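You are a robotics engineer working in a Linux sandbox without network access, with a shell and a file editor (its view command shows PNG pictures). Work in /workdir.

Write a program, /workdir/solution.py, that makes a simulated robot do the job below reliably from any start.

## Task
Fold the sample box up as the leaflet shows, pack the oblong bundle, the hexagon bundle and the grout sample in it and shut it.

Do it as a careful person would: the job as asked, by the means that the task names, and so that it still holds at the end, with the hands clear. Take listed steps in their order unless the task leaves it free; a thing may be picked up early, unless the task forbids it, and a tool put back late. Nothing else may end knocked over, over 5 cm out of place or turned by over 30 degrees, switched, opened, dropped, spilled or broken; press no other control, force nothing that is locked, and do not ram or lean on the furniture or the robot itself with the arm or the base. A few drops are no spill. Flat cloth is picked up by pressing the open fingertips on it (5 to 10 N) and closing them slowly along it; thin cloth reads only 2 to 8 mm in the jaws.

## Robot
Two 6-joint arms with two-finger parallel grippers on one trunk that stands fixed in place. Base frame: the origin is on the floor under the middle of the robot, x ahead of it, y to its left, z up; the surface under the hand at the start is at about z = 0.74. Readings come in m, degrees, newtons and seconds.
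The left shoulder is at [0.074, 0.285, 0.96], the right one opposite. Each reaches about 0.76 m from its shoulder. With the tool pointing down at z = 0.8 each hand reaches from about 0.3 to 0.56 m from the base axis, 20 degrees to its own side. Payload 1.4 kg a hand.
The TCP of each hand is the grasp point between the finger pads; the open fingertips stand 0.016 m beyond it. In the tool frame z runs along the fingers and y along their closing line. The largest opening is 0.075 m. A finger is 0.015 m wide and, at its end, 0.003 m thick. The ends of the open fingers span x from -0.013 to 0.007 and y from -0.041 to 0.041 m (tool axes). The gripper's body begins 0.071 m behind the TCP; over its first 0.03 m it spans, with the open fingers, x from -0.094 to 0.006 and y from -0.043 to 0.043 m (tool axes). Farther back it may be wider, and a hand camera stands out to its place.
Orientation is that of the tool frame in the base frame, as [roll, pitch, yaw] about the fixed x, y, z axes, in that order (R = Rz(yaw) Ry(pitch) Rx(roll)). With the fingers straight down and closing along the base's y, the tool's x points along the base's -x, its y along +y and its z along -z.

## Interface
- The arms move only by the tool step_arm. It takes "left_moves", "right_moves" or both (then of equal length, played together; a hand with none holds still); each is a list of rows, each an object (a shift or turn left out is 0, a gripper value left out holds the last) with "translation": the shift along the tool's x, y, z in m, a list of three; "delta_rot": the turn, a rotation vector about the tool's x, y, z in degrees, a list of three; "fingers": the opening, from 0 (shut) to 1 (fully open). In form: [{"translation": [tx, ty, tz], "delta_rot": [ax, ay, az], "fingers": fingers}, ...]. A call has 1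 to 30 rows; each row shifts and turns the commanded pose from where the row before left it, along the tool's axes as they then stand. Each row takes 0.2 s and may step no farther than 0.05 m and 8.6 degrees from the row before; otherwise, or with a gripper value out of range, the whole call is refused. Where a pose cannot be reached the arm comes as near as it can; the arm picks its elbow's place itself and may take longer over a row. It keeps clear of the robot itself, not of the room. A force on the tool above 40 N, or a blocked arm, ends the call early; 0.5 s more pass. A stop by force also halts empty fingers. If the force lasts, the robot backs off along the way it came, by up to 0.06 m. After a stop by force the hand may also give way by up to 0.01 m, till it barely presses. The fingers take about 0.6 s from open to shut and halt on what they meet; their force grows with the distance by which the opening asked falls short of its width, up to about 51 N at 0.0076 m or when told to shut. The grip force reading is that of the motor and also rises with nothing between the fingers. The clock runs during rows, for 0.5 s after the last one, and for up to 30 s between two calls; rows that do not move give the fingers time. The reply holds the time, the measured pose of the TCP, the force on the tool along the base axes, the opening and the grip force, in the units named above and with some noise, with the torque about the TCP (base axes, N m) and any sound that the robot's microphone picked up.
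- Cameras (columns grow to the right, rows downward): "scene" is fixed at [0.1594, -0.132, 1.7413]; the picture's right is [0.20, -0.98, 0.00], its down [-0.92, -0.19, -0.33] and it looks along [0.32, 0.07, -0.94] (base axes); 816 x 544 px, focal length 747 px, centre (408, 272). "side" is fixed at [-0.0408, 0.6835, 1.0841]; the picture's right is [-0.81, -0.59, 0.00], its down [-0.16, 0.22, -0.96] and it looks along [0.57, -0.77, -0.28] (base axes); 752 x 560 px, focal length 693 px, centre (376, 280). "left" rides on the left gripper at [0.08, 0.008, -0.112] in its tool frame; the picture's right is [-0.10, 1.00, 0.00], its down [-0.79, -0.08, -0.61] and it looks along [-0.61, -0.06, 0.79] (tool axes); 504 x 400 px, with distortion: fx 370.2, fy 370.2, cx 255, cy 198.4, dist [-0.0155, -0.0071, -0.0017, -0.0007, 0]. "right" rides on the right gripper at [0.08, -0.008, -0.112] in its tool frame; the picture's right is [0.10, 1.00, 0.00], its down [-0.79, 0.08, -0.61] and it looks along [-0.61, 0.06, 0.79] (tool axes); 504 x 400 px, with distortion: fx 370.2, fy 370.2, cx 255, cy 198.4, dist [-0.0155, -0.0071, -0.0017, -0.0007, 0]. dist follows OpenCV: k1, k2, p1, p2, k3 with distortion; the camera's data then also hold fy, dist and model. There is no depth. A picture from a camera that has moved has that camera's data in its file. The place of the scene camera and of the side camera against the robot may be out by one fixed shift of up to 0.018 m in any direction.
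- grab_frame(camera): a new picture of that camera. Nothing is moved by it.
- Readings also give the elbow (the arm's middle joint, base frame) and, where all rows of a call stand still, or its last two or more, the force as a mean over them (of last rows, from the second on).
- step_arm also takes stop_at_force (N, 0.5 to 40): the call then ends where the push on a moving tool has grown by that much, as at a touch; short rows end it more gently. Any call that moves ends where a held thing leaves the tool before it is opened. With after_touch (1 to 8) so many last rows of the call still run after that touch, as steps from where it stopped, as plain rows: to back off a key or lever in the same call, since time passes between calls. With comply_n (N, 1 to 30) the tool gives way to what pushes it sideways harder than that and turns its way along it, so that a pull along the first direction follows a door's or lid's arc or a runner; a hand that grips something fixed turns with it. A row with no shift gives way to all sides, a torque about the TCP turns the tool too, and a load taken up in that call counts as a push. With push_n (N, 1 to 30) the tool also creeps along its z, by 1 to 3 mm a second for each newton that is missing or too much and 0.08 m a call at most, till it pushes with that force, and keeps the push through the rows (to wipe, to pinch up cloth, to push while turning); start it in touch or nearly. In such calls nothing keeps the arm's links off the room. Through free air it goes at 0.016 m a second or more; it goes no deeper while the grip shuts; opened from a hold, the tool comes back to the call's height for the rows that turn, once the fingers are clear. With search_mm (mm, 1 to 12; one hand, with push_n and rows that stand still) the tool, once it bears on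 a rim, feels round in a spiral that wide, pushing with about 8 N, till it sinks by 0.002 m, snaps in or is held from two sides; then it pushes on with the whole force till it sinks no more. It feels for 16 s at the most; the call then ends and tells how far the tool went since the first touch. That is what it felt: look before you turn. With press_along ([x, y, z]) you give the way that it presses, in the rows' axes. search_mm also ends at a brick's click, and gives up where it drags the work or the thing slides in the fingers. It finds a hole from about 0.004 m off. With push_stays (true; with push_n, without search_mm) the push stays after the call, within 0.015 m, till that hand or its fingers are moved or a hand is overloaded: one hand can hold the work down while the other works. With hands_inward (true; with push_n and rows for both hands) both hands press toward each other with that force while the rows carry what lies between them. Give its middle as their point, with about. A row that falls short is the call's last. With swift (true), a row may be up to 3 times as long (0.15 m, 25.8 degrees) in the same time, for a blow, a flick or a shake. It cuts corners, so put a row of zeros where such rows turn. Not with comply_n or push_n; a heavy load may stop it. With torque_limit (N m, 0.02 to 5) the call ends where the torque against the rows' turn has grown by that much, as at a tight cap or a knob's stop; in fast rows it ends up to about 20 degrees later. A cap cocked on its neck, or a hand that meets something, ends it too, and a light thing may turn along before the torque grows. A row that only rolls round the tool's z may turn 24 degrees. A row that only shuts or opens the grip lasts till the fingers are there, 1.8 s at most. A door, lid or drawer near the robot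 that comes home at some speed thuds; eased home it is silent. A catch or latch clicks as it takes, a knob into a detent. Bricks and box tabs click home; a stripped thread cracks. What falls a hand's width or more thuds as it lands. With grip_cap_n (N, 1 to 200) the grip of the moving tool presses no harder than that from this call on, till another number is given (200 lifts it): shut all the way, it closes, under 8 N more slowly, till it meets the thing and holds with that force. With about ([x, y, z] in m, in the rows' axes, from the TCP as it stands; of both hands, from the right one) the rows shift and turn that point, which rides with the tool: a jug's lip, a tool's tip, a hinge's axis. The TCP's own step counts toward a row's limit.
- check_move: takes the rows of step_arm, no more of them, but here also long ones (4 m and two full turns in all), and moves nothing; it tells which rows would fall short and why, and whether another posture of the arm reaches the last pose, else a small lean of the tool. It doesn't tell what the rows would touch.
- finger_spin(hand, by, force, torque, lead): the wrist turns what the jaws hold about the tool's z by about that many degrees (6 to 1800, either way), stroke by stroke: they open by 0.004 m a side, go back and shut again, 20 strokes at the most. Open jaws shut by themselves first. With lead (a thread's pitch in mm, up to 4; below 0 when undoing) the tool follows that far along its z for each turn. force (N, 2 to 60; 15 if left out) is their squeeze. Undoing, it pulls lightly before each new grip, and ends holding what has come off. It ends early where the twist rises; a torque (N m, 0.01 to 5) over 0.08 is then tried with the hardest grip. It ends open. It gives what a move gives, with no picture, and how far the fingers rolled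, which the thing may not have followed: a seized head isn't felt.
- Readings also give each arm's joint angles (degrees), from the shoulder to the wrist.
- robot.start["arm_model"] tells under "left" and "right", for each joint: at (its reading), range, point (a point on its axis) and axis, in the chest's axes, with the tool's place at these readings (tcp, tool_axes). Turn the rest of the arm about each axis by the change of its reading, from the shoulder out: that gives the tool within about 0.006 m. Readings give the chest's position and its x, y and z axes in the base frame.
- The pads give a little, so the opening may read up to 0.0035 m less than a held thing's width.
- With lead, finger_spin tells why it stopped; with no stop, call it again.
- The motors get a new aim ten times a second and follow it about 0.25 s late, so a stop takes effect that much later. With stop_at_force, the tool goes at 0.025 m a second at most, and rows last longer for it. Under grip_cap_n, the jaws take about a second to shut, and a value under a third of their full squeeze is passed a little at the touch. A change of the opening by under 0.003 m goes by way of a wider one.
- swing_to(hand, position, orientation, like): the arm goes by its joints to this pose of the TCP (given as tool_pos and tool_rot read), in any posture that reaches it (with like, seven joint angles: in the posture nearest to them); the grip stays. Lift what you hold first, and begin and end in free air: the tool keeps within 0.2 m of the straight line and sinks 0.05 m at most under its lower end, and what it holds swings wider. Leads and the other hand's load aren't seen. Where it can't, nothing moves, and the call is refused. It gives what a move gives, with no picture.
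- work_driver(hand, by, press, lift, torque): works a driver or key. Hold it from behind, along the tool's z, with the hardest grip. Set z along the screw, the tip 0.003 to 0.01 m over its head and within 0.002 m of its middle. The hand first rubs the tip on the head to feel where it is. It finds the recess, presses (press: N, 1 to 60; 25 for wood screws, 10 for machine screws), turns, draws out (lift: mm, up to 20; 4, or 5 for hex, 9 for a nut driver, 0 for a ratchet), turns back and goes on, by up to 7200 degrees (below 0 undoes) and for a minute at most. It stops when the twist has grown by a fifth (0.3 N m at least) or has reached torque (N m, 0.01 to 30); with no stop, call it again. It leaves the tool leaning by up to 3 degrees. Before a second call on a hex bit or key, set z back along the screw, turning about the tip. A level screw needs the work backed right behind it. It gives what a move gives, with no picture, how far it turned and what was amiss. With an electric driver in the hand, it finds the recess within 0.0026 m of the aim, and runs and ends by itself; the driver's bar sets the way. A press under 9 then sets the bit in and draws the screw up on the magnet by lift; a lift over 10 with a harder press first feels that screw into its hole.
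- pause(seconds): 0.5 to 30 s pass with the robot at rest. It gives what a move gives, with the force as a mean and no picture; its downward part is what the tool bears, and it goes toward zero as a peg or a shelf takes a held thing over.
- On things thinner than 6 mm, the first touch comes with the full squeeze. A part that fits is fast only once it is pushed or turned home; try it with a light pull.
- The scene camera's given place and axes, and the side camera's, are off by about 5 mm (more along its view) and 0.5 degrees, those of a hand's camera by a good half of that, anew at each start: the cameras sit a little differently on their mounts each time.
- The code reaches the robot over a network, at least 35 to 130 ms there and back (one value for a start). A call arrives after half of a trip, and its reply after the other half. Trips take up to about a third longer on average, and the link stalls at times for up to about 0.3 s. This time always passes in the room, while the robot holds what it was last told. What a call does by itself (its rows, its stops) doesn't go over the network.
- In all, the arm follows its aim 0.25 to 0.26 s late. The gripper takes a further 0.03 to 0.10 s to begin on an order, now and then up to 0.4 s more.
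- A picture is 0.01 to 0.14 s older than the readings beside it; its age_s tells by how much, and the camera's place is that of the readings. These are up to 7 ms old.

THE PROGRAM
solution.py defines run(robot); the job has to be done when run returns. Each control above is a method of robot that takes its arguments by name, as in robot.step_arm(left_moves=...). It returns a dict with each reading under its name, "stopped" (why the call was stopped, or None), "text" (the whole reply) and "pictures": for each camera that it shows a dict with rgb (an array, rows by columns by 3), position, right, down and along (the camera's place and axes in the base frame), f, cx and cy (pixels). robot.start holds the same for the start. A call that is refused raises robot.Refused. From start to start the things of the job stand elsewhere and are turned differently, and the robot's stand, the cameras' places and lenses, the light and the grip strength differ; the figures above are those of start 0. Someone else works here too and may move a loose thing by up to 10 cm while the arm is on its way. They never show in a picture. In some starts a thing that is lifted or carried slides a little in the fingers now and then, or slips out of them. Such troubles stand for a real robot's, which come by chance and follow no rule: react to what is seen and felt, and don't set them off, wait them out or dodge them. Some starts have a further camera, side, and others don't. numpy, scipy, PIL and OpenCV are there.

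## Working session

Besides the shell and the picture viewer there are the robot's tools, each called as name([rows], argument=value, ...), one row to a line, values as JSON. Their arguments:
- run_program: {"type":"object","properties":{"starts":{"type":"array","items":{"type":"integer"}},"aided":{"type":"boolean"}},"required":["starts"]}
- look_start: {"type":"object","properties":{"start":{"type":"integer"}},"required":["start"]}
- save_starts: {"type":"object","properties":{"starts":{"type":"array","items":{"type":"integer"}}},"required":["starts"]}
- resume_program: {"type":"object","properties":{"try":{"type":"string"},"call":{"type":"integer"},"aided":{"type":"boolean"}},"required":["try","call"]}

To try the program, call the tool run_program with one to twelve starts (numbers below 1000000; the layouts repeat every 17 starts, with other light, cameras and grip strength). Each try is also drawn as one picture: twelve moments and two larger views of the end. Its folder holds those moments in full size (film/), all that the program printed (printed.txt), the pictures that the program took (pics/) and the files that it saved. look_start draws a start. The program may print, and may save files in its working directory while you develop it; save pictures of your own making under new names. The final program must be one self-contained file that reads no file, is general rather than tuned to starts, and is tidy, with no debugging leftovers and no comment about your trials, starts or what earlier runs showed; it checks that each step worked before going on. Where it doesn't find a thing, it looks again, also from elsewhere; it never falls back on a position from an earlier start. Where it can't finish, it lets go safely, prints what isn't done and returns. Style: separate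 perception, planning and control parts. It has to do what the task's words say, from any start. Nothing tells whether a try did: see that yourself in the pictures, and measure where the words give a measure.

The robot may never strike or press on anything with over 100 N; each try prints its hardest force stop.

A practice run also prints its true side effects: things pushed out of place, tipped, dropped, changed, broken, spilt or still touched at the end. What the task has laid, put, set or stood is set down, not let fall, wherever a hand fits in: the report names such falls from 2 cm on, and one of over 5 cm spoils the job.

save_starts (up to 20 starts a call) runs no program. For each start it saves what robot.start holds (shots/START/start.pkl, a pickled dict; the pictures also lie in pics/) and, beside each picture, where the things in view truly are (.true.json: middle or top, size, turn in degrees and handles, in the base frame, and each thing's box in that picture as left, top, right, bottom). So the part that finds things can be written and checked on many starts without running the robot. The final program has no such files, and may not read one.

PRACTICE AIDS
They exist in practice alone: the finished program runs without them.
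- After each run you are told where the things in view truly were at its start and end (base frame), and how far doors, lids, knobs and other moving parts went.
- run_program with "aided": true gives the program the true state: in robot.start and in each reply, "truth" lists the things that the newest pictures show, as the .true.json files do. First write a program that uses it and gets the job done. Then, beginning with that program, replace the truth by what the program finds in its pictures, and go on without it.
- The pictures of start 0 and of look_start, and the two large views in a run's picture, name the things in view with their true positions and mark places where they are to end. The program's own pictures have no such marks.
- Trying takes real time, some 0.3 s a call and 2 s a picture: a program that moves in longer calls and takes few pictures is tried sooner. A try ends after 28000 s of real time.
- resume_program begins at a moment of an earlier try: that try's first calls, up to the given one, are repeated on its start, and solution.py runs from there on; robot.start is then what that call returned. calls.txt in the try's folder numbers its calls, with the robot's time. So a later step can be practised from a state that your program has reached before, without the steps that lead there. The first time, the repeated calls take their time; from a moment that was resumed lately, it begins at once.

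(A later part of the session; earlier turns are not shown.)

run_program(starts=[2,4,5,6,7,9,10,12,13,14,15,16], aided=true)

```text
start 2: the program ran to its end; ended at 1307 s after 949 calls; force stops 0; side effects: none; picture: runs/042_start2/film.png
truly, at the start (base frame, m): sample box middle [0.468, 0.097, 0.741], turned 4.0 degrees; oblong bundle middle [0.384, -0.218, 0.75], turned -109.0 degrees; sample box inside top [0.467, 0.099, 0.743], turned 4.0 degrees; hexagon bundle middle [0.684, -0.162, 0.75], turned 31.0 degrees; grout sample middle [0.3, -0.131, 0.755], turned 171.0 degrees; sample box left side middle [0.351, 0.089, 0.741], turned to 0.0 degrees (shut 90.0, open 0.0); sample box left back ear middle [0.343, 0.196, 0.741], turned to 0.0 degrees (shut 90.0, open 0.0); sample box left front ear middle [0.359, -0.018, 0.741], turned to -0.0 degrees (shut 90.0, open 0.0); sample box back wall middle [0.46, 0.204, 0.741], turned to -0.0 degrees (shut 90.0, open 0.0); sample box front wall middle [0.475, -0.01, 0.741], turned to -0.0 degrees (shut 90.0, open 0.0); sample box wall top middle [0.477, -0.038, 0.741], turned to -0.0 degrees (shut 90.0, open 0.0); sample box left lid wing middle [0.346, 0.302, 0.741], turned to 0.0 degrees (shut 90.0, open 0.0); sample box inner wall middle [0.479, -0.067, 0.741], turned to -0.0 degrees (shut 90.0, open 0.0); sample box lid middle [0.453, 0.306, 0.741], turned to 0.0 degrees (shut 90.0, open 0.0); sample box right side middle [0.584, 0.106, 0.741], turned to 0.0 degrees (shut 90.0, open 0.0); sample box right back ear middle [0.577, 0.212, 0.741], turned to 0.0 degrees (shut 90.0, open 0.0)
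truly, at the end (base frame, m): sample box middle [0.429, -0.087, 0.741], turned -2.0 degrees; oblong bundle middle [0.466, -0.076, 0.753], turned -93.0 degrees; sample box inside top [0.429, -0.085, 0.743], turned -2.0 degrees; hexagon bundle middle [0.684, -0.162, 0.75], turned 31.0 degrees; grout sample middle [0.49, -0.388, 0.755], turned 122.0 degrees; sample box lid flap middle [0.438, 0.15, 0.889], turned to 62.3 degrees (shut 90.0, open 0.0); sample box left lid wing middle [0.353, 0.088, 0.838], turned to 102.9 degrees (shut 90.0, open 0.0); sample box left back ear middle [0.369, -0.006, 0.767], turned to 88.6 degrees (shut 90.0, open 0.0); sample box left side middle [0.338, -0.084, 0.767], turned to 90.5 degrees (shut 90.0, open 0.0); sample box lid middle [0.436, 0.095, 0.821], turned to 0.1 degrees (shut 90.0, open 0.0); sample box wall top middle [0.426, -0.166, 0.793], turned to 87.8 degrees (shut 90.0, open 0.0); sample box back wall middle [0.433, 0.015, 0.757], turned to 38.2 degrees (shut 90.0, open 0.0); sample box left front ear middle [0.364, -0.163, 0.767], turned to 89.6 degrees (shut 90.0, open 0.0); sample box right lid wing middle [0.521, 0.082, 0.838], turned to 95.6 degrees (shut 90.0, open 0.0); sample box inner wall middle [0.426, -0.162, 0.768], turned to 91.4 degrees (shut 90.0, open 0.0); sample box right back ear middle [0.495, -0.011, 0.767], turned to 88.7 degrees (shut 90.0, open 0.0)
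truly, parts that move: sample box left side turns from 90 (shut) to 0 (open) degrees: 0 at the start, -0.2 to 146.7 on the way, 90.5 at the end; sample box left back ear turns from 90 (shut) to 0 (open) degrees: 0 at the start, -27.9 to 150 on the way, 88.6 at the end; sample box left front ear turns from 90 (shut) to 0 (open) degrees: -0 at the start, -27.9 to 150.5 on the way, 89.6 at the end; sample box back wall turns from 90 (shut) to 0 (open) degrees: -0 at the start, -0.9 to 83.3 on the way, 38.2 at the end; sample box front wall turns from 90 (shut) to 0 (open) degrees: -0 at the start, -0.3 to 90.6 on the way, 89.4 at the end; sample box wall top turns from 90 (shut) to 0 (open) degrees: -0 at the start, -0 to 90.1 on the way, 87.8 at the end; sample box left lid wing turns from 90 (shut) to 0 (open) degrees: 0 at the start, 0 to 172 on the way, 102.9 at the end; sample box inner wall turns from 90 (shut) to 0 (open) degrees: -0 at the start, -0 to 129.9 on the way, 91.4 at the end

start 4: the program ran to its end; ended at 916 s after 635 calls; force stops 0; side effects: none; picture: runs/042_start4/film.png
truly, at the start (base frame, m): sample box middle [0.311, 0.165, 0.741], turned -18.0 degrees; oblong bundle middle [0.37, -0.219, 0.75], turned 160.0 degrees; sample box inside top [0.311, 0.166, 0.743], turned -18.0 degrees; hexagon bundle middle [0.319, -0.109, 0.75], turned 167.0 degrees; grout sample middle [0.614, -0.173, 0.755], turned 133.0 degrees; sample box front wall middle [0.279, 0.062, 0.741], turned to -0.0 degrees (shut 90.0, open 0.0); sample box wall top middle [0.27, 0.035, 0.741], turned to -0.0 degrees (shut 90.0, open 0.0); sample box right front ear middle [0.39, 0.027, 0.741], turned to -0.0 degrees (shut 90.0, open 0.0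); sample box inner wall middle [0.261, 0.008, 0.741], turned to -0.0 degrees (shut 90.0, open 0.0); sample box right side middle [0.423, 0.129, 0.741], turned to 0.0 degrees (shut 90.0, open 0.0); sample box left front ear middle [0.167, 0.097, 0.741], turned to -0.0 degrees (shut 90.0, open 0.0); sample box left side middle [0.199, 0.2, 0.741], turned to 0.0 degrees (shut 90.0, open 0.0); sample box back wall middle [0.343, 0.267, 0.741], turned to -0.0 degrees (shut 90.0, open 0.0); sample box right back ear middle [0.455, 0.231, 0.741], turned to 0.0 degrees (shut 90.0, open 0.0); leaflet middle [0.615, 0.106, 0.873], turned -85.0 degrees; sample box left back ear middle [0.231, 0.302, 0.741], turned to 0.0 degrees (shut 90.0, open 0.0)
truly, at the end (base frame, m): sample box middle [0.333, 0.165, 0.742], turned -15.0 degrees; oblong bundle middle [0.497, -0.366, 0.751], turned 158.0 degrees; sample box inside top [0.333, 0.167, 0.743], turned -15.0 degrees; hexagon bundle middle [0.358, -0.378, 0.75], turned 141.0 degrees; grout sample middle [0.552, -0.275, 0.755], turned 59.0 degrees; sample box inner wall middle [0.29, 0.006, 0.742], turned to -0.0 degrees (shut 90.0, open 0.0); sample box back wall middle [0.36, 0.269, 0.742], turned to -0.0 degrees (shut 90.0, open 0.0); sample box wall top middle [0.297, 0.033, 0.742], turned to -0.0 degrees (shut 90.0, open 0.0); sample box left back ear middle [0.247, 0.298, 0.742], turned to 0.2 degrees (shut 90.0, open 0.0); sample box lid middle [0.386, 0.367, 0.741], turned to 0.0 degrees (shut 90.0, open 0.0); sample box front wall middle [0.305, 0.061, 0.742], turned to 0.2 degrees (shut 90.0, open 0.0); sample box left lid wing middle [0.284, 0.398, 0.742], turned to 0.0 degrees (shut 90.0, open 0.0); sample box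 right front ear middle [0.418, 0.031, 0.742], turned to 0.1 degrees (shut 90.0, open 0.0); sample box left side middle [0.219, 0.195, 0.742], turned to 0.0 degrees (shut 90.0, open 0.0); sample box right back ear middle [0.473, 0.238, 0.742], turned to 0.1 degrees (shut 90.0, open 0.0); sample box right lid wing middle [0.49, 0.343, 0.742], turned to 0.2 degrees (shut 90.0, open 0.0)
truly, parts that move: sample box front wall turns from 90 (shut) to 0 (open) degrees: -0 at the start, -0 to 0.2 on the way, 0.2 at the end; sample box wall top turns from 90 (shut) to 0 (open) degrees: -0 at the start, -0 to -0 on the way, -0 at the end; sample box right front ear turns from 90 (shut) to 0 (open) degrees: -0 at the start, -0 to 0.1 on the way, 0.1 at the end; sample box inner wall turns from 90 (shut) to 0 (open) degrees: -0 at the start, -0 to -0 on the way, -0 at the end; sample box right side turns from 90 (shut) to 0 (open) degrees: 0 at the start, 0 to 0.2 on the way, 0 at the end; sample box left front ear turns from 90 (shut) to 0 (open) degrees: -0 at the start, -0 to 0.2 on the way, 0.1 at the end; sample box left side turns from 90 (shut) to 0 (open) degrees: 0 at the start, 0 to 0.1 on the way, 0 at the end; sample box back wall turns from 90 (shut) to 0 (open) degrees: -0 at the start, -0 to 0.1 on the way, -0 at the end

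start 5: the program ran to its end; ended at 1495 s after 1050 calls; force stops 0; side effects: none; picture: runs/042_start5/film.png
truly, at the start (base frame, m): sample box middle [0.359, 0.128, 0.741], turned 54.0 degrees; oblong bundle middle [0.662, 0.043, 0.75], turned -24.0 degrees; sample box inside top [0.358, 0.129, 0.743], turned 54.0 degrees; hexagon bundle middle [0.569, -0.095, 0.75], turned 142.0 degrees; grout sample middle [0.526, -0.173, 0.755], turned 129.0 degrees; sample box back wall middle [0.272, 0.19, 0.741], turned to -0.0 degrees (shut 90.0, open 0.0); sample box left side middle [0.291, 0.033, 0.741], turned to 0.0 degrees (shut 90.0, open 0.0); sample box left back ear middle [0.204, 0.095, 0.741], turned to 0.0 degrees (shut 90.0, open 0.0); sample box right side middle [0.428, 0.222, 0.741], turned to 0.0 degrees (shut 90.0, open 0.0); sample box front wall middle [0.446, 0.065, 0.741], turned to -0.0 degrees (shut 90.0, open 0.0); sample box right back ear middle [0.341, 0.285, 0.741], turned to 0.0 degrees (shut 90.0, open 0.0); sample box lid middle [0.19, 0.25, 0.741], turned to 0.0 degrees (shut 90.0, open 0.0); sample box left front ear middle [0.378, -0.03, 0.741], turned to -0.0 degrees (shut 90.0, open 0.0); sample box wall top middle [0.47, 0.048, 0.741], turned to -0.0 degrees (shut 90.0, open 0.0); sample box left lid wing middle [0.125, 0.166, 0.741], turned to 0.0 degrees (shut 90.0, open 0.0); sample box right front ear middle [0.515, 0.159, 0.741], turned to -0.0 degrees (shut 90.0, open 0.0)
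truly, at the end (base frame, m): sample box middle [0.398, -0.018, 0.741], turned 28.0 degrees; oblong bundle middle [0.362, -0.029, 0.753], turned -63.0 degrees; sample box inside top [0.398, -0.017, 0.743], turned 28.0 degrees; hexagon bundle middle [0.407, 0.033, 0.753], turned 55.0 degrees; grout sample middle [0.437, -0.02, 0.758], turned -72.0 degrees; sample box wall top middle [0.435, -0.088, 0.793], turned to 86.1 degrees (shut 90.0, open 0.0); sample box left front ear middle [0.38, -0.117, 0.767], turned to 89.6 degrees (shut 90.0, open 0.0); sample box lid middle [0.395, -0.012, 0.79], turned to 94.4 degrees (shut 90.0, open 0.0); sample box back wall middle [0.36, 0.055, 0.767], turned to 87.7 degrees (shut 90.0, open 0.0); sample box right back ear middle [0.418, 0.081, 0.767], turned to 89.5 degrees (shut 90.0, open 0.0); sample box inner wall middle [0.433, -0.084, 0.768], turned to 93.1 degrees (shut 90.0, open 0.0); sample box front wall middle [0.437, -0.091, 0.767], turned to 89.5 degrees (shut 90.0, open 0.0); sample box lid flap middle [0.431, -0.08, 0.766], turned to 85.3 degrees (shut 90.0, open 0.0); sample box left lid wing middle [0.323, -0.053, 0.77], turned to 101.9 degrees (shut 90.0, open 0.0); sample box left side middle [0.317, -0.061, 0.767], turned to 89.6 degrees (shut 90.0, open 0.0); sample box left back ear middle [0.306, 0.022, 0.767], turned to 89.5 degrees (shut 90.0, open 0.0)
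truly, parts that move: sample box back wall turns from 90 (shut) to 0 (open) degrees: -0 at the start, -1.7 to 90.5 on the way, 87.7 at the end; sample box left side turns from 90 (shut) to 0 (open) degrees: 0 at the start, 0 to 151.2 on the way, 89.6 at the end; sample box left back ear turns from 90 (shut) to 0 (open) degrees: 0 at the start, -45.9 to 149.4 on the way, 89.5 at the end; sample box right side turns from 90 (shut) to 0 (open) degrees: 0 at the start, 0 to 148.7 on the way, 89.6 at the end; sample box front wall turns from 90 (shut) to 0 (open) degrees: -0 at the start, -0.3 to 90.6 on the way, 89.5 at the end; sample box right back ear turns from 90 (shut) to 0 (open) degrees: 0 at the start, -36 to 150 on the way, 89.5 at the end; sample box lid turns from 90 (shut) to 0 (open) degrees: 0 at the start, -0.5 to 94.4 on the way, 94.4 at the end; sample box left front ear turns from 90 (shut) to 0 (open) degrees: -0 at the start, -43.6 to 150.2 on the way, 89.6 at the end

start 6: the program ran to its end; ended at 1276 s after 952 calls; force stops 0; side effects: none; picture: runs/042_start6/film.png
truly, at the start (base frame, m): sample box middle [0.405, 0.032, 0.741], turned -18.0 degrees; oblong bundle middle [0.535, -0.259, 0.75], turned -61.0 degrees; sample box inside top [0.405, 0.033, 0.743], turned -18.0 degrees; hexagon bundle middle [0.381, -0.212, 0.75], turned -151.0 degrees; grout sample middle [0.598, -0.146, 0.755], turned 53.0 degrees; sample box left side middle [0.294, 0.069, 0.741], turned to 0.0 degrees (shut 90.0, open 0.0); sample box left front ear middle [0.26, -0.033, 0.741], turned to -0.0 degrees (shut 90.0, open 0.0); sample box front wall middle [0.371, -0.07, 0.741], turned to -0.0 degrees (shut 90.0, open 0.0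); sample box left back ear middle [0.328, 0.17, 0.741], turned to 0.0 degrees (shut 90.0, open 0.0); sample box wall top middle [0.362, -0.097, 0.741], turned to -0.0 degrees (shut 90.0, open 0.0); sample box inner wall middle [0.353, -0.124, 0.741], turned to -0.0 degrees (shut 90.0, open 0.0); sample box back wall middle [0.439, 0.133, 0.741], turned to -0.0 degrees (shut 90.0, open 0.0); sample box right side middle [0.516, -0.005, 0.741], turned to 0.0 degrees (shut 90.0, open 0.0); sample box right front ear middle [0.482, -0.107, 0.741], turned to -0.0 degrees (shut 90.0, open 0.0); sample box left lid wing middle [0.371, 0.267, 0.741], turned to 0.0 degrees (shut 90.0, open 0.0); sample box lid middle [0.471, 0.23, 0.741], turned to 0.0 degrees (shut 90.0, open 0.0)
truly, at the end (base frame, m): sample box middle [0.43, -0.071, 0.741], turned 0.0 degrees; oblong bundle middle [0.465, -0.062, 0.753], turned 91.0 degrees; sample box inside top [0.43, -0.069, 0.743], turned 0.0 degrees; hexagon bundle middle [0.396, -0.033, 0.753], turned -99.0 degrees; grout sample middle [0.394, -0.095, 0.758], turned 141.0 degrees; sample box wall top middle [0.43, -0.149, 0.793], turned to 82.9 degrees (shut 90.0, open 0.0); sample box lid middle [0.43, -0.064, 0.79], turned to 94.0 degrees (shut 90.0, open 0.0); sample box inner wall middle [0.43, -0.145, 0.768], turned to 96.2 degrees (shut 90.0, open 0.0); sample box lid flap middle [0.43, -0.141, 0.767], turned to 85.8 degrees (shut 90.0, open 0.0); sample box front wall middle [0.43, -0.152, 0.767], turned to 89.5 degrees (shut 90.0, open 0.0); sample box left front ear middle [0.368, -0.149, 0.767], turned to 89.6 degrees (shut 90.0, open 0.0); sample box right front ear middle [0.492, -0.149, 0.767], turned to 89.6 degrees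 (shut 90.0, open 0.0); sample box left lid wing middle [0.346, -0.066, 0.771], turned to 99.3 degrees (shut 90.0, open 0.0); sample box left side middle [0.339, -0.071, 0.767], turned to 90.6 degrees (shut 90.0, open 0.0); sample box right lid wing middle [0.514, -0.066, 0.771], turned to 99.0 degrees (shut 90.0, open 0.0); sample box right side middle [0.522, -0.07, 0.767], turned to 89.5 degrees (shut 90.0, open 0.0)
truly, parts that move: sample box left side turns from 90 (shut) to 0 (open) degrees: 0 at the start, 0 to 153.6 on the way, 90.6 at the end; sample box left front ear turns from 90 (shut) to 0 (open) degrees: -0 at the start, -55 to 150.2 on the way, 89.6 at the end; sample box front wall turns from 90 (shut) to 0 (open) degrees: -0 at the start, -0.3 to 90.6 on the way, 89.5 at the end; sample box left back ear turns from 90 (shut) to 0 (open) degrees: 0 at the start, -50.5 to 149.7 on the way, 89.5 at the end; sample box wall top turns from 90 (shut) to 0 (open) degrees: -0 at the start, -0 to 84.3 on the way, 82.9 at the end; sample box inner wall turns from 90 (shut) to 0 (open) degrees: -0 at the start, -0.1 to 135.6 on the way, 96.2 at the end; sample box back wall turns from 90 (shut) to 0 (open) degrees: -0 at the start, -1.1 to 90.5 on the way, 87.7 at the end; sample box right side turns from 90 (shut) to 0 (open) degrees: 0 at the start, 0 to 145.8 on the way, 89.5 at the end

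start 7: the program ran to its end; ended at 1486 s after 1059 calls; force stops 0; side effects: none; picture: runs/042_start7/film.png
truly, at the start (base frame, m): sample box middle [0.443, 0.143, 0.741], turned -9.0 degrees; oblong bundle middle [0.386, -0.288, 0.75], turned -101.0 degrees; sample box inside top [0.443, 0.145, 0.743], turned -9.0 degrees; hexagon bundle middle [0.457, -0.166, 0.75], turned 74.0 degrees; grout sample middle [0.518, -0.301, 0.755], turned 31.0 degrees; sample box left front ear middle [0.311, 0.056, 0.741], turned to -0.0 degrees (shut 90.0, open 0.0); sample box left side middle [0.328, 0.162, 0.741], turned to 0.0 degrees (shut 90.0, open 0.0); sample box front wall middle [0.426, 0.038, 0.741], turned to -0.0 degrees (shut 90.0, open 0.0); sample box wall top middle [0.422, 0.009, 0.741], turned to -0.0 degrees (shut 90.0, open 0.0); sample box inner wall middle [0.417, -0.019, 0.741], turned to -0.0 degrees (shut 90.0, open 0.0); sample box left back ear middle [0.345, 0.267, 0.741], turned to 0.0 degrees (shut 90.0, open 0.0); sample box right front ear middle [0.542, 0.019, 0.741], turned to -0.0 degrees (shut 90.0, open 0.0); sample box back wall middle [0.46, 0.249, 0.741], turned to -0.0 degrees (shut 90.0, open 0.0); sample box right side middle [0.559, 0.125, 0.741], turned to 0.0 degrees (shut 90.0, open 0.0); sample box right back ear middle [0.576, 0.23, 0.741], turned to 0.0 degrees (shut 90.0, open 0.0); sample box left lid wing middle [0.372, 0.37, 0.741], turned to 0.0 degrees (shut 90.0, open 0.0)
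truly, at the end (base frame, m): sample box middle [0.428, -0.053, 0.741], turned 2.0 degrees; oblong bundle middle [0.465, -0.037, 0.753], turned -89.0 degrees; sample box inside top [0.428, -0.051, 0.743], turned 2.0 degrees; sample box wall top middle [0.43, -0.131, 0.793], turned to 86.5 degrees (shut 90.0, open 0.0); sample box lid middle [0.427, -0.046, 0.79], turned to 94.4 degrees (shut 90.0, open 0.0); sample box inner wall middle [0.43, -0.128, 0.768], turned to 92.7 degrees (shut 90.0, open 0.0); sample box front wall middle [0.43, -0.135, 0.767], turned to 89.4 degrees (shut 90.0, open 0.0); sample box lid flap middle [0.43, -0.123, 0.766], turned to 85.4 degrees (shut 90.0, open 0.0); sample box left front ear middle [0.368, -0.133, 0.767], turned to 89.6 degrees (shut 90.0, open 0.0); sample box right front ear middle [0.492, -0.13, 0.767], turned to 89.6 degrees (shut 90.0, open 0.0); sample box left lid wing middle [0.345, -0.051, 0.77], turned to 102.0 degrees (shut 90.0, open 0.0); sample box left side middle [0.336, -0.056, 0.767], turned to 90.1 degrees (shut 90.0, open 0.0); sample box right lid wing middle [0.512, -0.046, 0.77], turned to 98.5 degrees (shut 90.0, open 0.0); sample box right side middle [0.519, -0.05, 0.767], turned to 89.6 degrees (shut 90.0, open 0.0); sample box back wall middle [0.425, 0.03, 0.767], turned to 87.7 degrees (shut 90.0, open 0.0); sample box left back ear middle [0.363, 0.024, 0.767], turned to 89.5 degrees (shut 90.0, open 0.0)
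truly, parts that move: sample box left front ear turns from 90 (shut) to 0 (open) degrees: -0 at the start, -75 to 150.2 on the way, 89.6 at the end; sample box left side turns from 90 (shut) to 0 (open) degrees: 0 at the start, 0 to 159.8 on the way, 90.1 at the end; sample box front wall turns from 90 (shut) to 0 (open) degrees: -0 at the start, -0.3 to 90.6 on the way, 89.4 at the end; sample box wall top turns from 90 (shut) to 0 (open) degrees: -0 at the start, -0 to 88.6 on the way, 86.5 at the end; sample box inner wall turns from 90 (shut) to 0 (open) degrees: -0 at the start, -0 to 136.4 on the way, 92.7 at the end; sample box left back ear turns from 90 (shut) to 0 (open) degrees: 0 at the start, -74.9 to 149.9 on the way, 89.5 at the end; sample box right front ear turns from 90 (shut) to 0 (open) degrees: -0 at the start, -33.3 to 150.4 on the way, 89.6 at the end; sample box back wall turns from 90 (shut) to 0 (open) degrees: -0 at the start, -1.1 to 90.5 on the way, 87.7 at the end

start 9: the program ran to its end; ended at 1386 s after 1013 calls; force stops 0; side effects: none; picture: runs/042_start9/film.png
truly, at the start (base frame, m): sample box middle [0.431, -0.001, 0.741], turned 9.0 degrees; oblong bundle middle [0.42, -0.293, 0.75], turned 106.0 degrees; sample box inside top [0.43, 0.001, 0.743], turned 9.0 degrees; hexagon bundle middle [0.314, -0.195, 0.75], turned 2.0 degrees; grout sample middle [0.696, -0.176, 0.755], turned 122.0 degrees; sample box left back ear middle [0.298, 0.086, 0.741], turned to 0.0 degrees (shut 90.0, open 0.0); sample box left side middle [0.315, -0.02, 0.741], turned to 0.0 degrees (shut 90.0, open 0.0); sample box left front ear middle [0.333, -0.126, 0.741], turned to -0.0 degrees (shut 90.0, open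 0.0); sample box back wall middle [0.413, 0.105, 0.741], turned to -0.0 degrees (shut 90.0, open 0.0); sample box left lid wing middle [0.291, 0.192, 0.741], turned to 0.0 degrees (shut 90.0, open 0.0); sample box inner wall middle [0.457, -0.163, 0.741], turned to -0.0 degrees (shut 90.0, open 0.0); sample box wall top middle [0.453, -0.135, 0.741], turned to -0.0 degrees (shut 90.0, open 0.0); sample box front wall middle [0.448, -0.106, 0.741], turned to -0.0 degrees (shut 90.0, open 0.0); sample box lid middle [0.397, 0.206, 0.741], turned to 0.0 degrees (shut 90.0, open 0.0); sample box right back ear middle [0.529, 0.124, 0.741], turned to 0.0 degrees (shut 90.0, open 0.0); sample box right side middle [0.546, 0.019, 0.741], turned to 0.0 degrees (shut 90.0, open 0.0)
truly, at the end (base frame, m): sample box middle [0.44, -0.064, 0.741], turned 0.0 degrees; oblong bundle middle [0.529, -0.411, 0.75], turned 63.0 degrees; sample box inside top [0.44, -0.062, 0.743], turned 0.0 degrees; hexagon bundle middle [0.524, -0.446, 0.771], turned -2.0 degrees; grout sample middle [0.696, -0.176, 0.755], turned 122.0 degrees; sample box lid flap middle [0.442, 0.173, 0.889], turned to 64.5 degrees (shut 90.0, open 0.0); sample box wall top middle [0.44, -0.142, 0.793], turned to 86.8 degrees (shut 90.0, open 0.0); sample box inner wall middle [0.44, -0.138, 0.768], turned to 92.3 degrees (shut 90.0, open 0.0); sample box left lid wing middle [0.359, 0.109, 0.838], turned to 103.1 degrees (shut 90.0, open 0.0); sample box front wall middle [0.44, -0.145, 0.767], turned to 89.4 degrees (shut 90.0, open 0.0); sample box right front ear middle [0.502, -0.143, 0.768], turned to 89.6 degrees (shut 90.0, open 0.0); sample box left front ear middle [0.377, -0.142, 0.767], turned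 to 89.6 degrees (shut 90.0, open 0.0); sample box lid middle [0.441, 0.118, 0.821], turned to 0.1 degrees (shut 90.0, open 0.0); sample box right side middle [0.532, -0.064, 0.767], turned to 89.0 degrees (shut 90.0, open 0.0); sample box left side middle [0.348, -0.063, 0.767], turned to 89.1 degrees (shut 90.0, open 0.0); sample box right lid wing middle [0.526, 0.108, 0.838], turned to 98.5 degrees (shut 90.0, open 0.0)
truly, parts that move: sample box left back ear turns from 90 (shut) to 0 (open) degrees: 0 at the start, -18.5 to 149.6 on the way, 88.3 at the end; sample box left side turns from 90 (shut) to 0 (open) degrees: 0 at the start, 0 to 142.9 on the way, 89.1 at the end; sample box left front ear turns from 90 (shut) to 0 (open) degrees: -0 at the start, -18.5 to 150.6 on the way, 89.6 at the end; sample box back wall turns from 90 (shut) to 0 (open) degrees: -0 at the start, -2.2 to 38.5 on the way, 38.5 at the end; sample box left lid wing turns from 90 (shut) to 0 (open) degrees: 0 at the start, 0 to 172 on the way, 103.1 at the end; sample box inner wall turns from 90 (shut) to 0 (open) degrees: -0 at the start, -0.1 to 109.5 on the way, 92.3 at the end; sample box wall top turns from 90 (shut) to 0 (open) degrees: -0 at the start, -0 to 87.5 on the way, 86.8 at the end; sample box front wall turns from 90 (shut) to 0 (open) degrees: -0 at the start, -0.3 to 90.5 on the way, 89.4 at the end

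start 10: the program ran to its end; ended at 363 s after 299 calls; force stops 0; side effects: none; picture: runs/042_start10/film.png
truly, at the start (base frame, m): sample box middle [0.37, 0.226, 0.741], turned 5.0 degrees; oblong bundle middle [0.485, -0.237, 0.75], turned 25.0 degrees; sample box inside top [0.369, 0.227, 0.743], turned 5.0 degrees; hexagon bundle middle [0.308, -0.148, 0.75], turned 164.0 degrees; grout sample middle [0.247, 0.006, 0.755], turned 98.0 degrees; sample box left side middle [0.253, 0.216, 0.741], turned to 0.0 degrees (shut 90.0, open 0.0); sample box front wall middle [0.378, 0.119, 0.741], turned to -0.0 degrees (shut 90.0, open 0.0); sample box wall top middle [0.381, 0.09, 0.741], turned to -0.0 degrees (shut 90.0, open 0.0); sample box left front ear middle [0.262, 0.109, 0.741], turned to -0.0 degrees (shut 90.0, open 0.0); sample box back wall middle [0.361, 0.333, 0.741], turned to -0.0 degrees (shut 90.0, open 0.0); sample box inner wall middle [0.383, 0.062, 0.741], turned to -0.0 degrees (shut 90.0, open 0.0); sample box right side middle [0.486, 0.235, 0.741], turned to 0.0 degrees (shut 90.0, open 0.0); sample box left back ear middle [0.244, 0.322, 0.741], turned to 0.0 degrees (shut 90.0, open 0.0); sample box right front ear middle [0.495, 0.128, 0.741], turned to -0.0 degrees (shut 90.0, open 0.0); sample box right back ear middle [0.477, 0.342, 0.741], turned to 0.0 degrees (shut 90.0, open 0.0); sample box lid middle [0.352, 0.434, 0.741], turned to 0.0 degrees (shut 90.0, open 0.0)
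truly, at the end (base frame, m): sample box middle [0.37, 0.226, 0.741], turned 5.0 degrees; oblong bundle middle [0.485, -0.237, 0.75], turned 25.0 degrees; sample box inside top [0.369, 0.227, 0.743], turned 5.0 degrees; hexagon bundle middle [0.308, -0.148, 0.75], turned 164.0 degrees; grout sample middle [0.247, 0.006, 0.755], turned 98.0 degrees; sample box back wall middle [0.361, 0.333, 0.741], turned to -0.0 degrees (shut 90.0, open 0.0); sample box left back ear middle [0.244, 0.322, 0.741], turned to 0.0 degrees (shut 90.0, open 0.0); sample box left side middle [0.253, 0.216, 0.741], turned to 0.0 degrees (shut 90.0, open 0.0); sample box lid middle [0.352, 0.434, 0.741], turned to 0.0 degrees (shut 90.0, open 0.0); sample box left lid wing middle [0.246, 0.429, 0.741], turned to 0.0 degrees (shut 90.0, open 0.0); sample box right back ear middle [0.477, 0.342, 0.741], turned to 0.0 degrees (shut 90.0, open 0.0); sample box right side middle [0.486, 0.235, 0.741], turned to 0.0 degrees (shut 90.0, open 0.0); sample box right lid wing middle [0.458, 0.446, 0.741], turned to 0.0 degrees (shut 90.0, open 0.0); sample box front wall middle [0.378, 0.119, 0.741], turned to -0.0 degrees (shut 90.0, open 0.0); sample box left front ear middle [0.262, 0.109, 0.741], turned to -0.0 degrees (shut 90.0, open 0.0); sample box lid flap middle [0.344, 0.531, 0.741], turned to 0.0 degrees (shut 90.0, open 0.0)
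truly, parts that move: sample box left side turns from 90 (shut) to 0 (open) degrees: 0 at the start, 0 to 0 on the way, 0 at the end; sample box front wall turns from 90 (shut) to 0 (open) degrees: -0 at the start, -0 to -0 on the way, -0 at the end; sample box wall top turns from 90 (shut) to 0 (open) degrees: -0 at the start, -0 to -0 on the way, -0 at the end; sample box left front ear turns from 90 (shut) to 0 (open) degrees: -0 at the start, -0 to -0 on the way, -0 at the end; sample box back wall turns from 90 (shut) to 0 (open) degrees: -0 at the start, -0 to -0 on the way, -0 at the end; sample box inner wall turns from 90 (shut) to 0 (open) degrees: -0 at the start, -0 to -0 on the way, -0 at the end; sample box right side turns from 90 (shut) to 0 (open) degrees: 0 at the start, 0 to 0 on the way, 0 at the end; sample box left back ear turns from 90 (shut) to 0 (open) degrees: 0 at the start, 0 to 0 on the way, 0 at the end

start 12: the program ran to its end; ended at 1481 s after 1135 calls; force stops 1, the hardest at 40 N; side effects: none; picture: runs/042_start12/film.png
truly, at the start (base frame, m): sample box middle [0.442, 0.177, 0.741], turned 17.0 degrees; oblong bundle middle [0.546, -0.121, 0.75], turned -170.0 degrees; sample box inside top [0.441, 0.178, 0.743], turned 17.0 degrees; hexagon bundle middle [0.39, -0.095, 0.75], turned -179.0 degrees; grout sample middle [0.476, -0.206, 0.755], turned 151.0 degrees; sample box left side middle [0.329, 0.143, 0.741], turned to 0.0 degrees (shut 90.0, open 0.0); sample box left front ear middle [0.361, 0.04, 0.741], turned to -0.0 degrees (shut 90.0, open 0.0); sample box left back ear middle [0.299, 0.245, 0.741], turned to 0.0 degrees (shut 90.0, open 0.0); sample box front wall middle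 [0.473, 0.074, 0.741], turned to -0.0 degrees (shut 90.0, open 0.0); sample box wall top middle [0.481, 0.046, 0.741], turned to -0.0 degrees (shut 90.0, open 0.0); sample box inner wall middle [0.489, 0.019, 0.741], turned to -0.0 degrees (shut 90.0, open 0.0); sample box back wall middle [0.411, 0.279, 0.741], turned to -0.0 degrees (shut 90.0, open 0.0); sample box left lid wing middle [0.278, 0.349, 0.741], turned to 0.0 degrees (shut 90.0, open 0.0); sample box right side middle [0.554, 0.21, 0.741], turned to 0.0 degrees (shut 90.0, open 0.0); sample box right front ear middle [0.585, 0.107, 0.741], turned to -0.0 degrees (shut 90.0, open 0.0); sample box lid middle [0.381, 0.377, 0.741], turned to -0.0 degrees (shut 90.0, open 0.0)
truly, at the end (base frame, m): sample box middle [0.427, -0.07, 0.741], turned 2.0 degrees; oblong bundle middle [0.462, -0.06, 0.753], turned -89.0 degrees; sample box inside top [0.427, -0.069, 0.743], turned 2.0 degrees; hexagon bundle middle [0.391, -0.032, 0.753], turned 143.0 degrees; grout sample middle [0.393, -0.096, 0.758], turned 22.0 degrees; sample box wall top middle [0.43, -0.149, 0.793], turned to 85.4 degrees (shut 90.0, open 0.0); sample box lid middle [0.427, -0.063, 0.789], turned to 94.7 degrees (shut 90.0, open 0.0); sample box inner wall middle [0.429, -0.145, 0.768], turned to 93.8 degrees (shut 90.0, open 0.0); sample box front wall middle [0.43, -0.152, 0.767], turned to 89.5 degrees (shut 90.0, open 0.0); sample box lid flap middle [0.429, -0.141, 0.765], turned to 85.0 degrees (shut 90.0, open 0.0); sample box left front ear middle [0.368, -0.151, 0.767], turned to 89.6 degrees (shut 90.0, open 0.0); sample box right front ear middle [0.492, -0.147, 0.767], turned to 89.6 degrees (shut 90.0, open 0.0); sample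 box left lid wing middle [0.345, -0.068, 0.77], turned to 102.8 degrees (shut 90.0, open 0.0); sample box right lid wing middle [0.511, -0.064, 0.77], turned to 99.5 degrees (shut 90.0, open 0.0); sample box left side middle [0.336, -0.073, 0.767], turned to 91.0 degrees (shut 90.0, open 0.0); sample box right side middle [0.519, -0.068, 0.767], turned to 89.8 degrees (shut 90.0, open 0.0)
truly, parts that move: sample box left side turns from 90 (shut) to 0 (open) degrees: 0 at the start, 0 to 158.6 on the way, 91 at the end; sample box left front ear turns from 90 (shut) to 0 (open) degrees: -0 at the start, -65.1 to 149.8 on the way, 89.6 at the end; sample box left back ear turns from 90 (shut) to 0 (open) degrees: 0 at the start, -71.1 to 150.6 on the way, 89.5 at the end; sample box front wall turns from 90 (shut) to 0 (open) degrees: -0 at the start, -0.3 to 90.6 on the way, 89.5 at the end; sample box wall top turns from 90 (shut) to 0 (open) degrees: -0 at the start, -0 to 90.2 on the way, 85.4 at the end; sample box inner wall turns from 90 (shut) to 0 (open) degrees: -0 at the start, -0.1 to 137.3 on the way, 93.8 at the end; sample box back wall turns from 90 (shut) to 0 (open) degrees: -0 at the start, -2.6 to 90.5 on the way, 87.7 at the end; sample box left lid wing turns from 90 (shut) to 0 (open) degrees: 0 at the start, 0 to 172 on the way, 102.8 at the end

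start 13: the program ran to its end; ended at 1455 s after 1098 calls; force stops 0; side effects: none; picture: runs/042_start13/film.png
truly, at the start (base frame, m): sample box middle [0.439, -0.007, 0.741], turned 19.0 degrees; oblong bundle middle [0.417, -0.363, 0.75], turned 164.0 degrees; sample box inside top [0.438, -0.006, 0.743], turned 19.0 degrees; hexagon bundle middle [0.395, -0.261, 0.75], turned 23.0 degrees; grout sample middle [0.685, -0.225, 0.755], turned 172.0 degrees; sample box left back ear middle [0.293, 0.056, 0.741], turned to 0.0 degrees (shut 90.0, open 0.0); sample box left side middle [0.328, -0.045, 0.741], turned to 0.0 degrees (shut 90.0, open 0.0); sample box left lid wing middle [0.269, 0.159, 0.741], turned to 0.0 degrees (shut 90.0, open 0.0); sample box back wall middle [0.404, 0.094, 0.741], turned to -0.0 degrees (shut 90.0, open 0.0); sample box left front ear middle [0.363, -0.147, 0.741], turned to -0.0 degrees (shut 90.0, open 0.0); sample box lid middle [0.371, 0.191, 0.741], turned to -0.0 degrees (shut 90.0, open 0.0); sample box front wall middle [0.473, -0.109, 0.741], turned to -0.0 degrees (shut 90.0, open 0.0); sample box inner wall middle [0.492, -0.163, 0.741], turned to -0.0 degrees (shut 90.0, open 0.0); sample box lid flap middle [0.339, 0.283, 0.741], turned to 0.0 degrees (shut 90.0, open 0.0); sample box right back ear middle [0.515, 0.132, 0.741], turned to 0.0 degrees (shut 90.0, open 0.0); sample box wall top middle [0.483, -0.136, 0.741], turned to -0.0 degrees (shut 90.0, open 0.0)
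truly, at the end (base frame, m): sample box middle [0.436, -0.058, 0.741], turned 3.0 degrees; hexagon bundle middle [0.397, -0.018, 0.753], turned 82.0 degrees; grout sample middle [0.4, -0.082, 0.758], turned 144.0 degrees; sample box wall top middle [0.44, -0.137, 0.793], turned to 89.0 degrees (shut 90.0, open 0.0); sample box lid middle [0.436, -0.051, 0.791], turned to 93.6 degrees (shut 90.0, open 0.0); sample box lid flap middle [0.439, -0.128, 0.768], turned to 86.2 degrees (shut 90.0, open 0.0); sample box inner wall middle [0.439, -0.133, 0.768], turned to 90.2 degrees (shut 90.0, open 0.0); sample box front wall middle [0.44, -0.14, 0.767], turned to 89.4 degrees (shut 90.0, open 0.0); sample box left front ear middle [0.377, -0.139, 0.767], turned to 89.6 degrees (shut 90.0, open 0.0); sample box right front ear middle [0.502, -0.134, 0.767], turned to 89.6 degrees (shut 90.0, open 0.0); sample box left lid wing middle [0.353, -0.058, 0.772], turned to 102.8 degrees (shut 90.0, open 0.0); sample box left side middle [0.344, -0.062, 0.767], turned to 89.5 degrees (shut 90.0, open 0.0); sample box right lid wing middle [0.521, -0.05, 0.771], turned to 95.3 degrees (shut 90.0, open 0.0); sample box right side middle [0.528, -0.054, 0.767], turned to 89.5 degrees (shut 90.0, open 0.0); sample box back wall middle [0.432, 0.024, 0.767], turned to 87.7 degrees (shut 90.0, open 0.0); sample box left back ear middle [0.369, 0.017, 0.767], turned to 89.5 degrees (shut 90.0, open 0.0)
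truly, parts that move: sample box left back ear turns from 90 (shut) to 0 (open) degrees: 0 at the start, -17.4 to 150.2 on the way, 89.5 at the end; sample box left side turns from 90 (shut) to 0 (open) degrees: 0 at the start, 0 to 142.5 on the way, 89.5 at the end; sample box left lid wing turns from 90 (shut) to 0 (open) degrees: 0 at the start, 0 to 172 on the way, 102.8 at the end; sample box back wall turns from 90 (shut) to 0 (open) degrees: -0 at the start, -4.4 to 90.5 on the way, 87.7 at the end; sample box left front ear turns from 90 (shut) to 0 (open) degrees: -0 at the start, -17.5 to 150 on the way, 89.6 at the end; sample box lid turns from 90 (shut) to 0 (open) degrees: -0 at the start, -0.5 to 93.6 on the way, 93.6 at the end; sample box front wall turns from 90 (shut) to 0 (open) degrees: -0 at the start, -0.3 to 90.8 on the way, 89.4 at the end; sample box inner wall turns from 90 (shut) to 0 (open) degrees: -0 at the start, -0.1 to 109.7 on the way, 90.2 at the end

start 14: the program ran to its end; ended at 1370 s after 997 calls; force stops 2, the hardest at 40 N; side effects: none; picture: runs/042_start14/film.png
truly, at the start (base frame, m): sample box middle [0.319, 0.077, 0.741], turned -16.0 degrees; oblong bundle middle [0.438, -0.375, 0.75], turned -168.0 degrees; sample box inside top [0.319, 0.079, 0.743], turned -16.0 degrees; hexagon bundle middle [0.422, -0.221, 0.75], turned -175.0 degrees; grout sample middle [0.462, -0.143, 0.755], turned -177.0 degrees; sample box front wall middle [0.29, -0.026, 0.741], turned to -0.0 degrees (shut 90.0, open 0.0); sample box wall top middle [0.282, -0.054, 0.741], turned to -0.0 degrees (shut 90.0, open 0.0); sample box left side middle [0.206, 0.109, 0.741], turned to -0.0 degrees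 (shut 90.0, open 0.0); sample box left front ear middle [0.177, 0.005, 0.741], turned to -0.0 degrees (shut 90.0, open 0.0); sample box inner wall middle [0.275, -0.081, 0.741], turned to -0.0 degrees (shut 90.0, open 0.0); sample box right front ear middle [0.403, -0.058, 0.741], turned to -0.0 degrees (shut 90.0, open 0.0); sample box right side middle [0.432, 0.046, 0.741], turned to 0.0 degrees (shut 90.0, open 0.0); sample box back wall middle [0.348, 0.181, 0.741], turned to -0.0 degrees (shut 90.0, open 0.0); sample box left back ear middle [0.235, 0.212, 0.741], turned to 0.0 degrees (shut 90.0, open 0.0); sample box right back ear middle [0.46, 0.149, 0.741], turned to 0.0 degrees (shut 90.0, open 0.0); sample box lid middle [0.375, 0.279, 0.741], turned to 0.0 degrees (shut 90.0, open 0.0)
truly, at the end (base frame, m): sample box middle [0.386, -0.086, 0.741], turned 12.0 degrees; oblong bundle middle [0.35, -0.084, 0.753], turned -78.0 degrees; sample box inside top [0.386, -0.084, 0.743], turned 12.0 degrees; sample box wall top middle [0.403, -0.162, 0.793], turned to 85.7 degrees (shut 90.0, open 0.0); sample box lid middle [0.385, -0.079, 0.79], turned to 93.8 degrees (shut 90.0, open 0.0); sample box inner wall middle [0.402, -0.159, 0.768], turned to 93.5 degrees (shut 90.0, open 0.0); sample box front wall middle [0.404, -0.166, 0.767], turned to 89.5 degrees (shut 90.0, open 0.0); sample box lid flap middle [0.401, -0.154, 0.766], turned to 86.0 degrees (shut 90.0, open 0.0); sample box right front ear middle [0.464, -0.149, 0.767], turned to 89.6 degrees (shut 90.0, open 0.0); sample box left lid wing middle [0.303, -0.1, 0.77], turned to 97.1 degrees (shut 90.0, open 0.0); sample box left side middle [0.296, -0.105, 0.767], turned to 89.6 degrees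 (shut 90.0, open 0.0); sample box right lid wing middle [0.466, -0.064, 0.771], turned to 101.8 degrees (shut 90.0, open 0.0); sample box right side middle [0.476, -0.066, 0.767], turned to 89.6 degrees (shut 90.0, open 0.0); sample box back wall middle [0.368, -0.005, 0.767], turned to 88.0 degrees (shut 90.0, open 0.0); sample box left back ear middle [0.307, -0.023, 0.767], turned to 89.5 degrees (shut 90.0, open 0.0); sample box right back ear middle [0.431, 0.004, 0.767], turned to 89.5 degrees (shut 90.0, open 0.0)
truly, parts that move: sample box front wall turns from 90 (shut) to 0 (open) degrees: -0 at the start, -0.3 to 90.6 on the way, 89.5 at the end; sample box wall top turns from 90 (shut) to 0 (open) degrees: -0 at the start, -0 to 87.2 on the way, 85.7 at the end; sample box left side turns from 90 (shut) to 0 (open) degrees: -0 at the start, -0 to 143.6 on the way, 89.6 at the end; sample box left front ear turns from 90 (shut) to 0 (open) degrees: -0 at the start, -14.6 to 149.9 on the way, 89.6 at the end; sample box inner wall turns from 90 (shut) to 0 (open) degrees: -0 at the start, -0 to 135.4 on the way, 93.5 at the end; sample box right front ear turns from 90 (shut) to 0 (open) degrees: -0 at the start, -48.5 to 150.4 on the way, 89.6 at the end; sample box right side turns from 90 (shut) to 0 (open) degrees: 0 at the start, 0 to 152.9 on the way, 89.6 at the end; sample box back wall turns from 90 (shut) to 0 (open) degrees: -0 at the start, -1.6 to 90.5 on the way, 88 at the end

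start 15: the program ran to its end; ended at 1483 s after 1089 calls; force stops 1, the hardest at 40 N; side effects: none; picture: runs/042_start15/film.png
truly, at the start (base frame, m): sample box middle [0.359, 0.051, 0.741], turned 15.0 degrees; oblong bundle middle [0.294, -0.271, 0.75], turned -34.0 degrees; sample box inside top [0.358, 0.053, 0.743], turned 15.0 degrees; hexagon bundle middle [0.466, -0.243, 0.75], turned -144.0 degrees; grout sample middle [0.249, -0.162, 0.755], turned 117.0 degrees; sample box left side middle [0.246, 0.02, 0.741], turned to 0.0 degrees (shut 90.0, open 0.0); sample box left back ear middle [0.218, 0.123, 0.741], turned to 0.0 degrees (shut 90.0, open 0.0); sample box back wall middle [0.33, 0.154, 0.741], turned to -0.0 degrees (shut 90.0, open 0.0); sample box left front ear middle [0.275, -0.084, 0.741], turned to -0.0 degrees (shut 90.0, open 0.0); sample box front wall middle [0.387, -0.052, 0.741], turned to -0.0 degrees (shut 90.0, open 0.0); sample box left lid wing middle [0.199, 0.227, 0.741], turned to 0.0 degrees (shut 90.0, open 0.0); sample box lid middle [0.303, 0.253, 0.741], turned to 0.0 degrees (shut 90.0, open 0.0); sample box wall top middle [0.395, -0.08, 0.741], turned to -0.0 degrees (shut 90.0, open 0.0); sample box right side middle [0.472, 0.082, 0.741], turned to 0.0 degrees (shut 90.0, open 0.0); sample box right back ear middle [0.443, 0.185, 0.741], turned to 0.0 degrees (shut 90.0, open 0.0); sample box inner wall middle [0.403, -0.108, 0.741], turned to -0.0 degrees (shut 90.0, open 0.0)
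truly, at the end (base frame, m): sample box middle [0.426, -0.077, 0.741], turned 0.0 degrees; oblong bundle middle [0.39, -0.067, 0.753], turned -90.0 degrees; sample box inside top [0.426, -0.076, 0.743], turned 0.0 degrees; hexagon bundle middle [0.462, -0.038, 0.753], turned 0.0 degrees; grout sample middle [0.46, -0.1, 0.758], turned 176.0 degrees; sample box wall top middle [0.426, -0.156, 0.793], turned to 83.6 degrees (shut 90.0, open 0.0); sample box lid middle [0.426, -0.071, 0.79], turned to 93.3 degrees (shut 90.0, open 0.0); sample box inner wall middle [0.426, -0.152, 0.768], turned to 95.5 degrees (shut 90.0, open 0.0); sample box front wall middle [0.426, -0.159, 0.767], turned to 89.5 degrees (shut 90.0, open 0.0); sample box lid flap middle [0.426, -0.148, 0.766], turned to 86.6 degrees (shut 90.0, open 0.0); sample box left front ear middle [0.363, -0.156, 0.767], turned to 89.6 degrees (shut 90.0, open 0.0); sample box right front ear middle [0.488, -0.156, 0.767], turned to 89.6 degrees (shut 90.0, open 0.0); sample box left lid wing middle [0.343, -0.073, 0.771], turned to 102.8 degrees (shut 90.0, open 0.0); sample box left side middle [0.334, -0.077, 0.767], turned to 89.9 degrees (shut 90.0, open 0.0); sample box right lid wing middle [0.51, -0.074, 0.77], turned to 97.2 degrees (shut 90.0, open 0.0); sample box right side middle [0.518, -0.078, 0.767], turned to 89.5 degrees (shut 90.0, open 0.0)
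truly, parts that move: sample box left side turns from 90 (shut) to 0 (open) degrees: 0 at the start, 0 to 148.6 on the way, 89.9 at the end; sample box left back ear turns from 90 (shut) to 0 (open) degrees: 0 at the start, -36 to 149.5 on the way, 89.5 at the end; sample box back wall turns from 90 (shut) to 0 (open) degrees: -0 at the start, -1.6 to 90.5 on the way, 88.6 at the end; sample box left front ear turns from 90 (shut) to 0 (open) degrees: -0 at the start, -33.1 to 149.9 on the way, 89.6 at the end; sample box front wall turns from 90 (shut) to 0 (open) degrees: -0 at the start, -0.3 to 90.6 on the way, 89.5 at the end; sample box left lid wing turns from 90 (shut) to 0 (open) degrees: 0 at the start, 0 to 172 on the way, 102.8 at the end; sample box lid turns from 90 (shut) to 0 (open) degrees: 0 at the start, -0.5 to 93.3 on the way, 93.3 at the end; sample box wall top turns from 90 (shut) to 0 (open) degrees: -0 at the start, -0 to 86.2 on the way, 83.6 at the end

start 16: the program ran to its end; ended at 1888 s after 1273 calls; force stops 2, the hardest at 40 N; side effects: sample box on the floor; sb hexes on the floor; sb grout on the floor; picture: runs/042_start16/film.png
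truly, at the start (base frame, m): sample box middle [0.352, 0.128, 0.741], turned 44.0 degrees; oblong bundle middle [0.527, -0.093, 0.75], turned -17.0 degrees; sample box inside top [0.351, 0.13, 0.743], turned 44.0 degrees; hexagon bundle middle [0.624, -0.027, 0.75], turned 105.0 degrees; grout sample middle [0.289, -0.089, 0.755], turned 103.0 degrees; sample box back wall middle [0.277, 0.205, 0.741], turned to -0.0 degrees (shut 90.0, open 0.0); sample box right side middle [0.436, 0.21, 0.741], turned to 0.0 degrees (shut 90.0, open 0.0); sample box left front ear middle [0.343, -0.03, 0.741], turned to -0.0 degrees (shut 90.0, open 0.0); sample box right back ear middle [0.362, 0.286, 0.741], turned to 0.0 degrees (shut 90.0, open 0.0); sample box front wall middle [0.427, 0.051, 0.741], turned to -0.0 degrees (shut 90.0, open 0.0); leaflet middle [0.533, 0.324, 0.873], turned -55.0 degrees; sample box left side middle [0.268, 0.047, 0.741], turned to 0.0 degrees (shut 90.0, open 0.0); sample box right front ear middle [0.511, 0.133, 0.741], turned to -0.0 degrees (shut 90.0, open 0.0); sample box wall top middle [0.447, 0.031, 0.741], turned to -0.0 degrees (shut 90.0, open 0.0); sample box left back ear middle [0.194, 0.123, 0.741], turned to 0.0 degrees (shut 90.0, open 0.0); sample box lid middle [0.206, 0.278, 0.741], turned to 0.0 degrees (shut 90.0, open 0.0)
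truly, at the end (base frame, m): sample box middle [0.302, -0.303, 0.093], turned -77.0 degrees; oblong bundle middle [0.29, -0.339, 0.013], turned -158.0 degrees; sample box inside top [0.301, -0.305, 0.093], turned -77.0 degrees; hexagon bundle middle [0.164, -0.44, 0.032], turned -104.0 degrees; leaflet middle [0.536, 0.324, 0.873], turned -56.0 degrees
truly, parts that move: sample box back wall turns from 90 (shut) to 0 (open) degrees: -0 at the start, -1.4 to 23.1 on the way, 14.9 at the end; sample box right side turns from 90 (shut) to 0 (open) degrees: 0 at the start, 0 to 159.2 on the way, 89 at the end; sample box left front ear turns from 90 (shut) to 0 (open) degrees: -0 at the start, -25.8 to 150.1 on the way, 89.6 at the end; sample box right back ear turns from 90 (shut) to 0 (open) degrees: 0 at the start, -72.8 to 136.2 on the way, 80.1 at the end; sample box front wall turns from 90 (shut) to 0 (open) degrees: -0 at the start, -0.3 to 90.6 on the way, 89.4 at the end; sample box left side turns from 90 (shut) to 0 (open) degrees: 0 at the start, 0 to 145.9 on the way, 89 at the end; sample box right front ear turns from 90 (shut) to 0 (open) degrees: -0 at the start, -72.9 to 149.7 on the way, 89.6 at the end; sample box wall top turns from 90 (shut) to 0 (open) degrees: -0 at the start, -0 to 87.7 on the way, 86.1 at the end
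```

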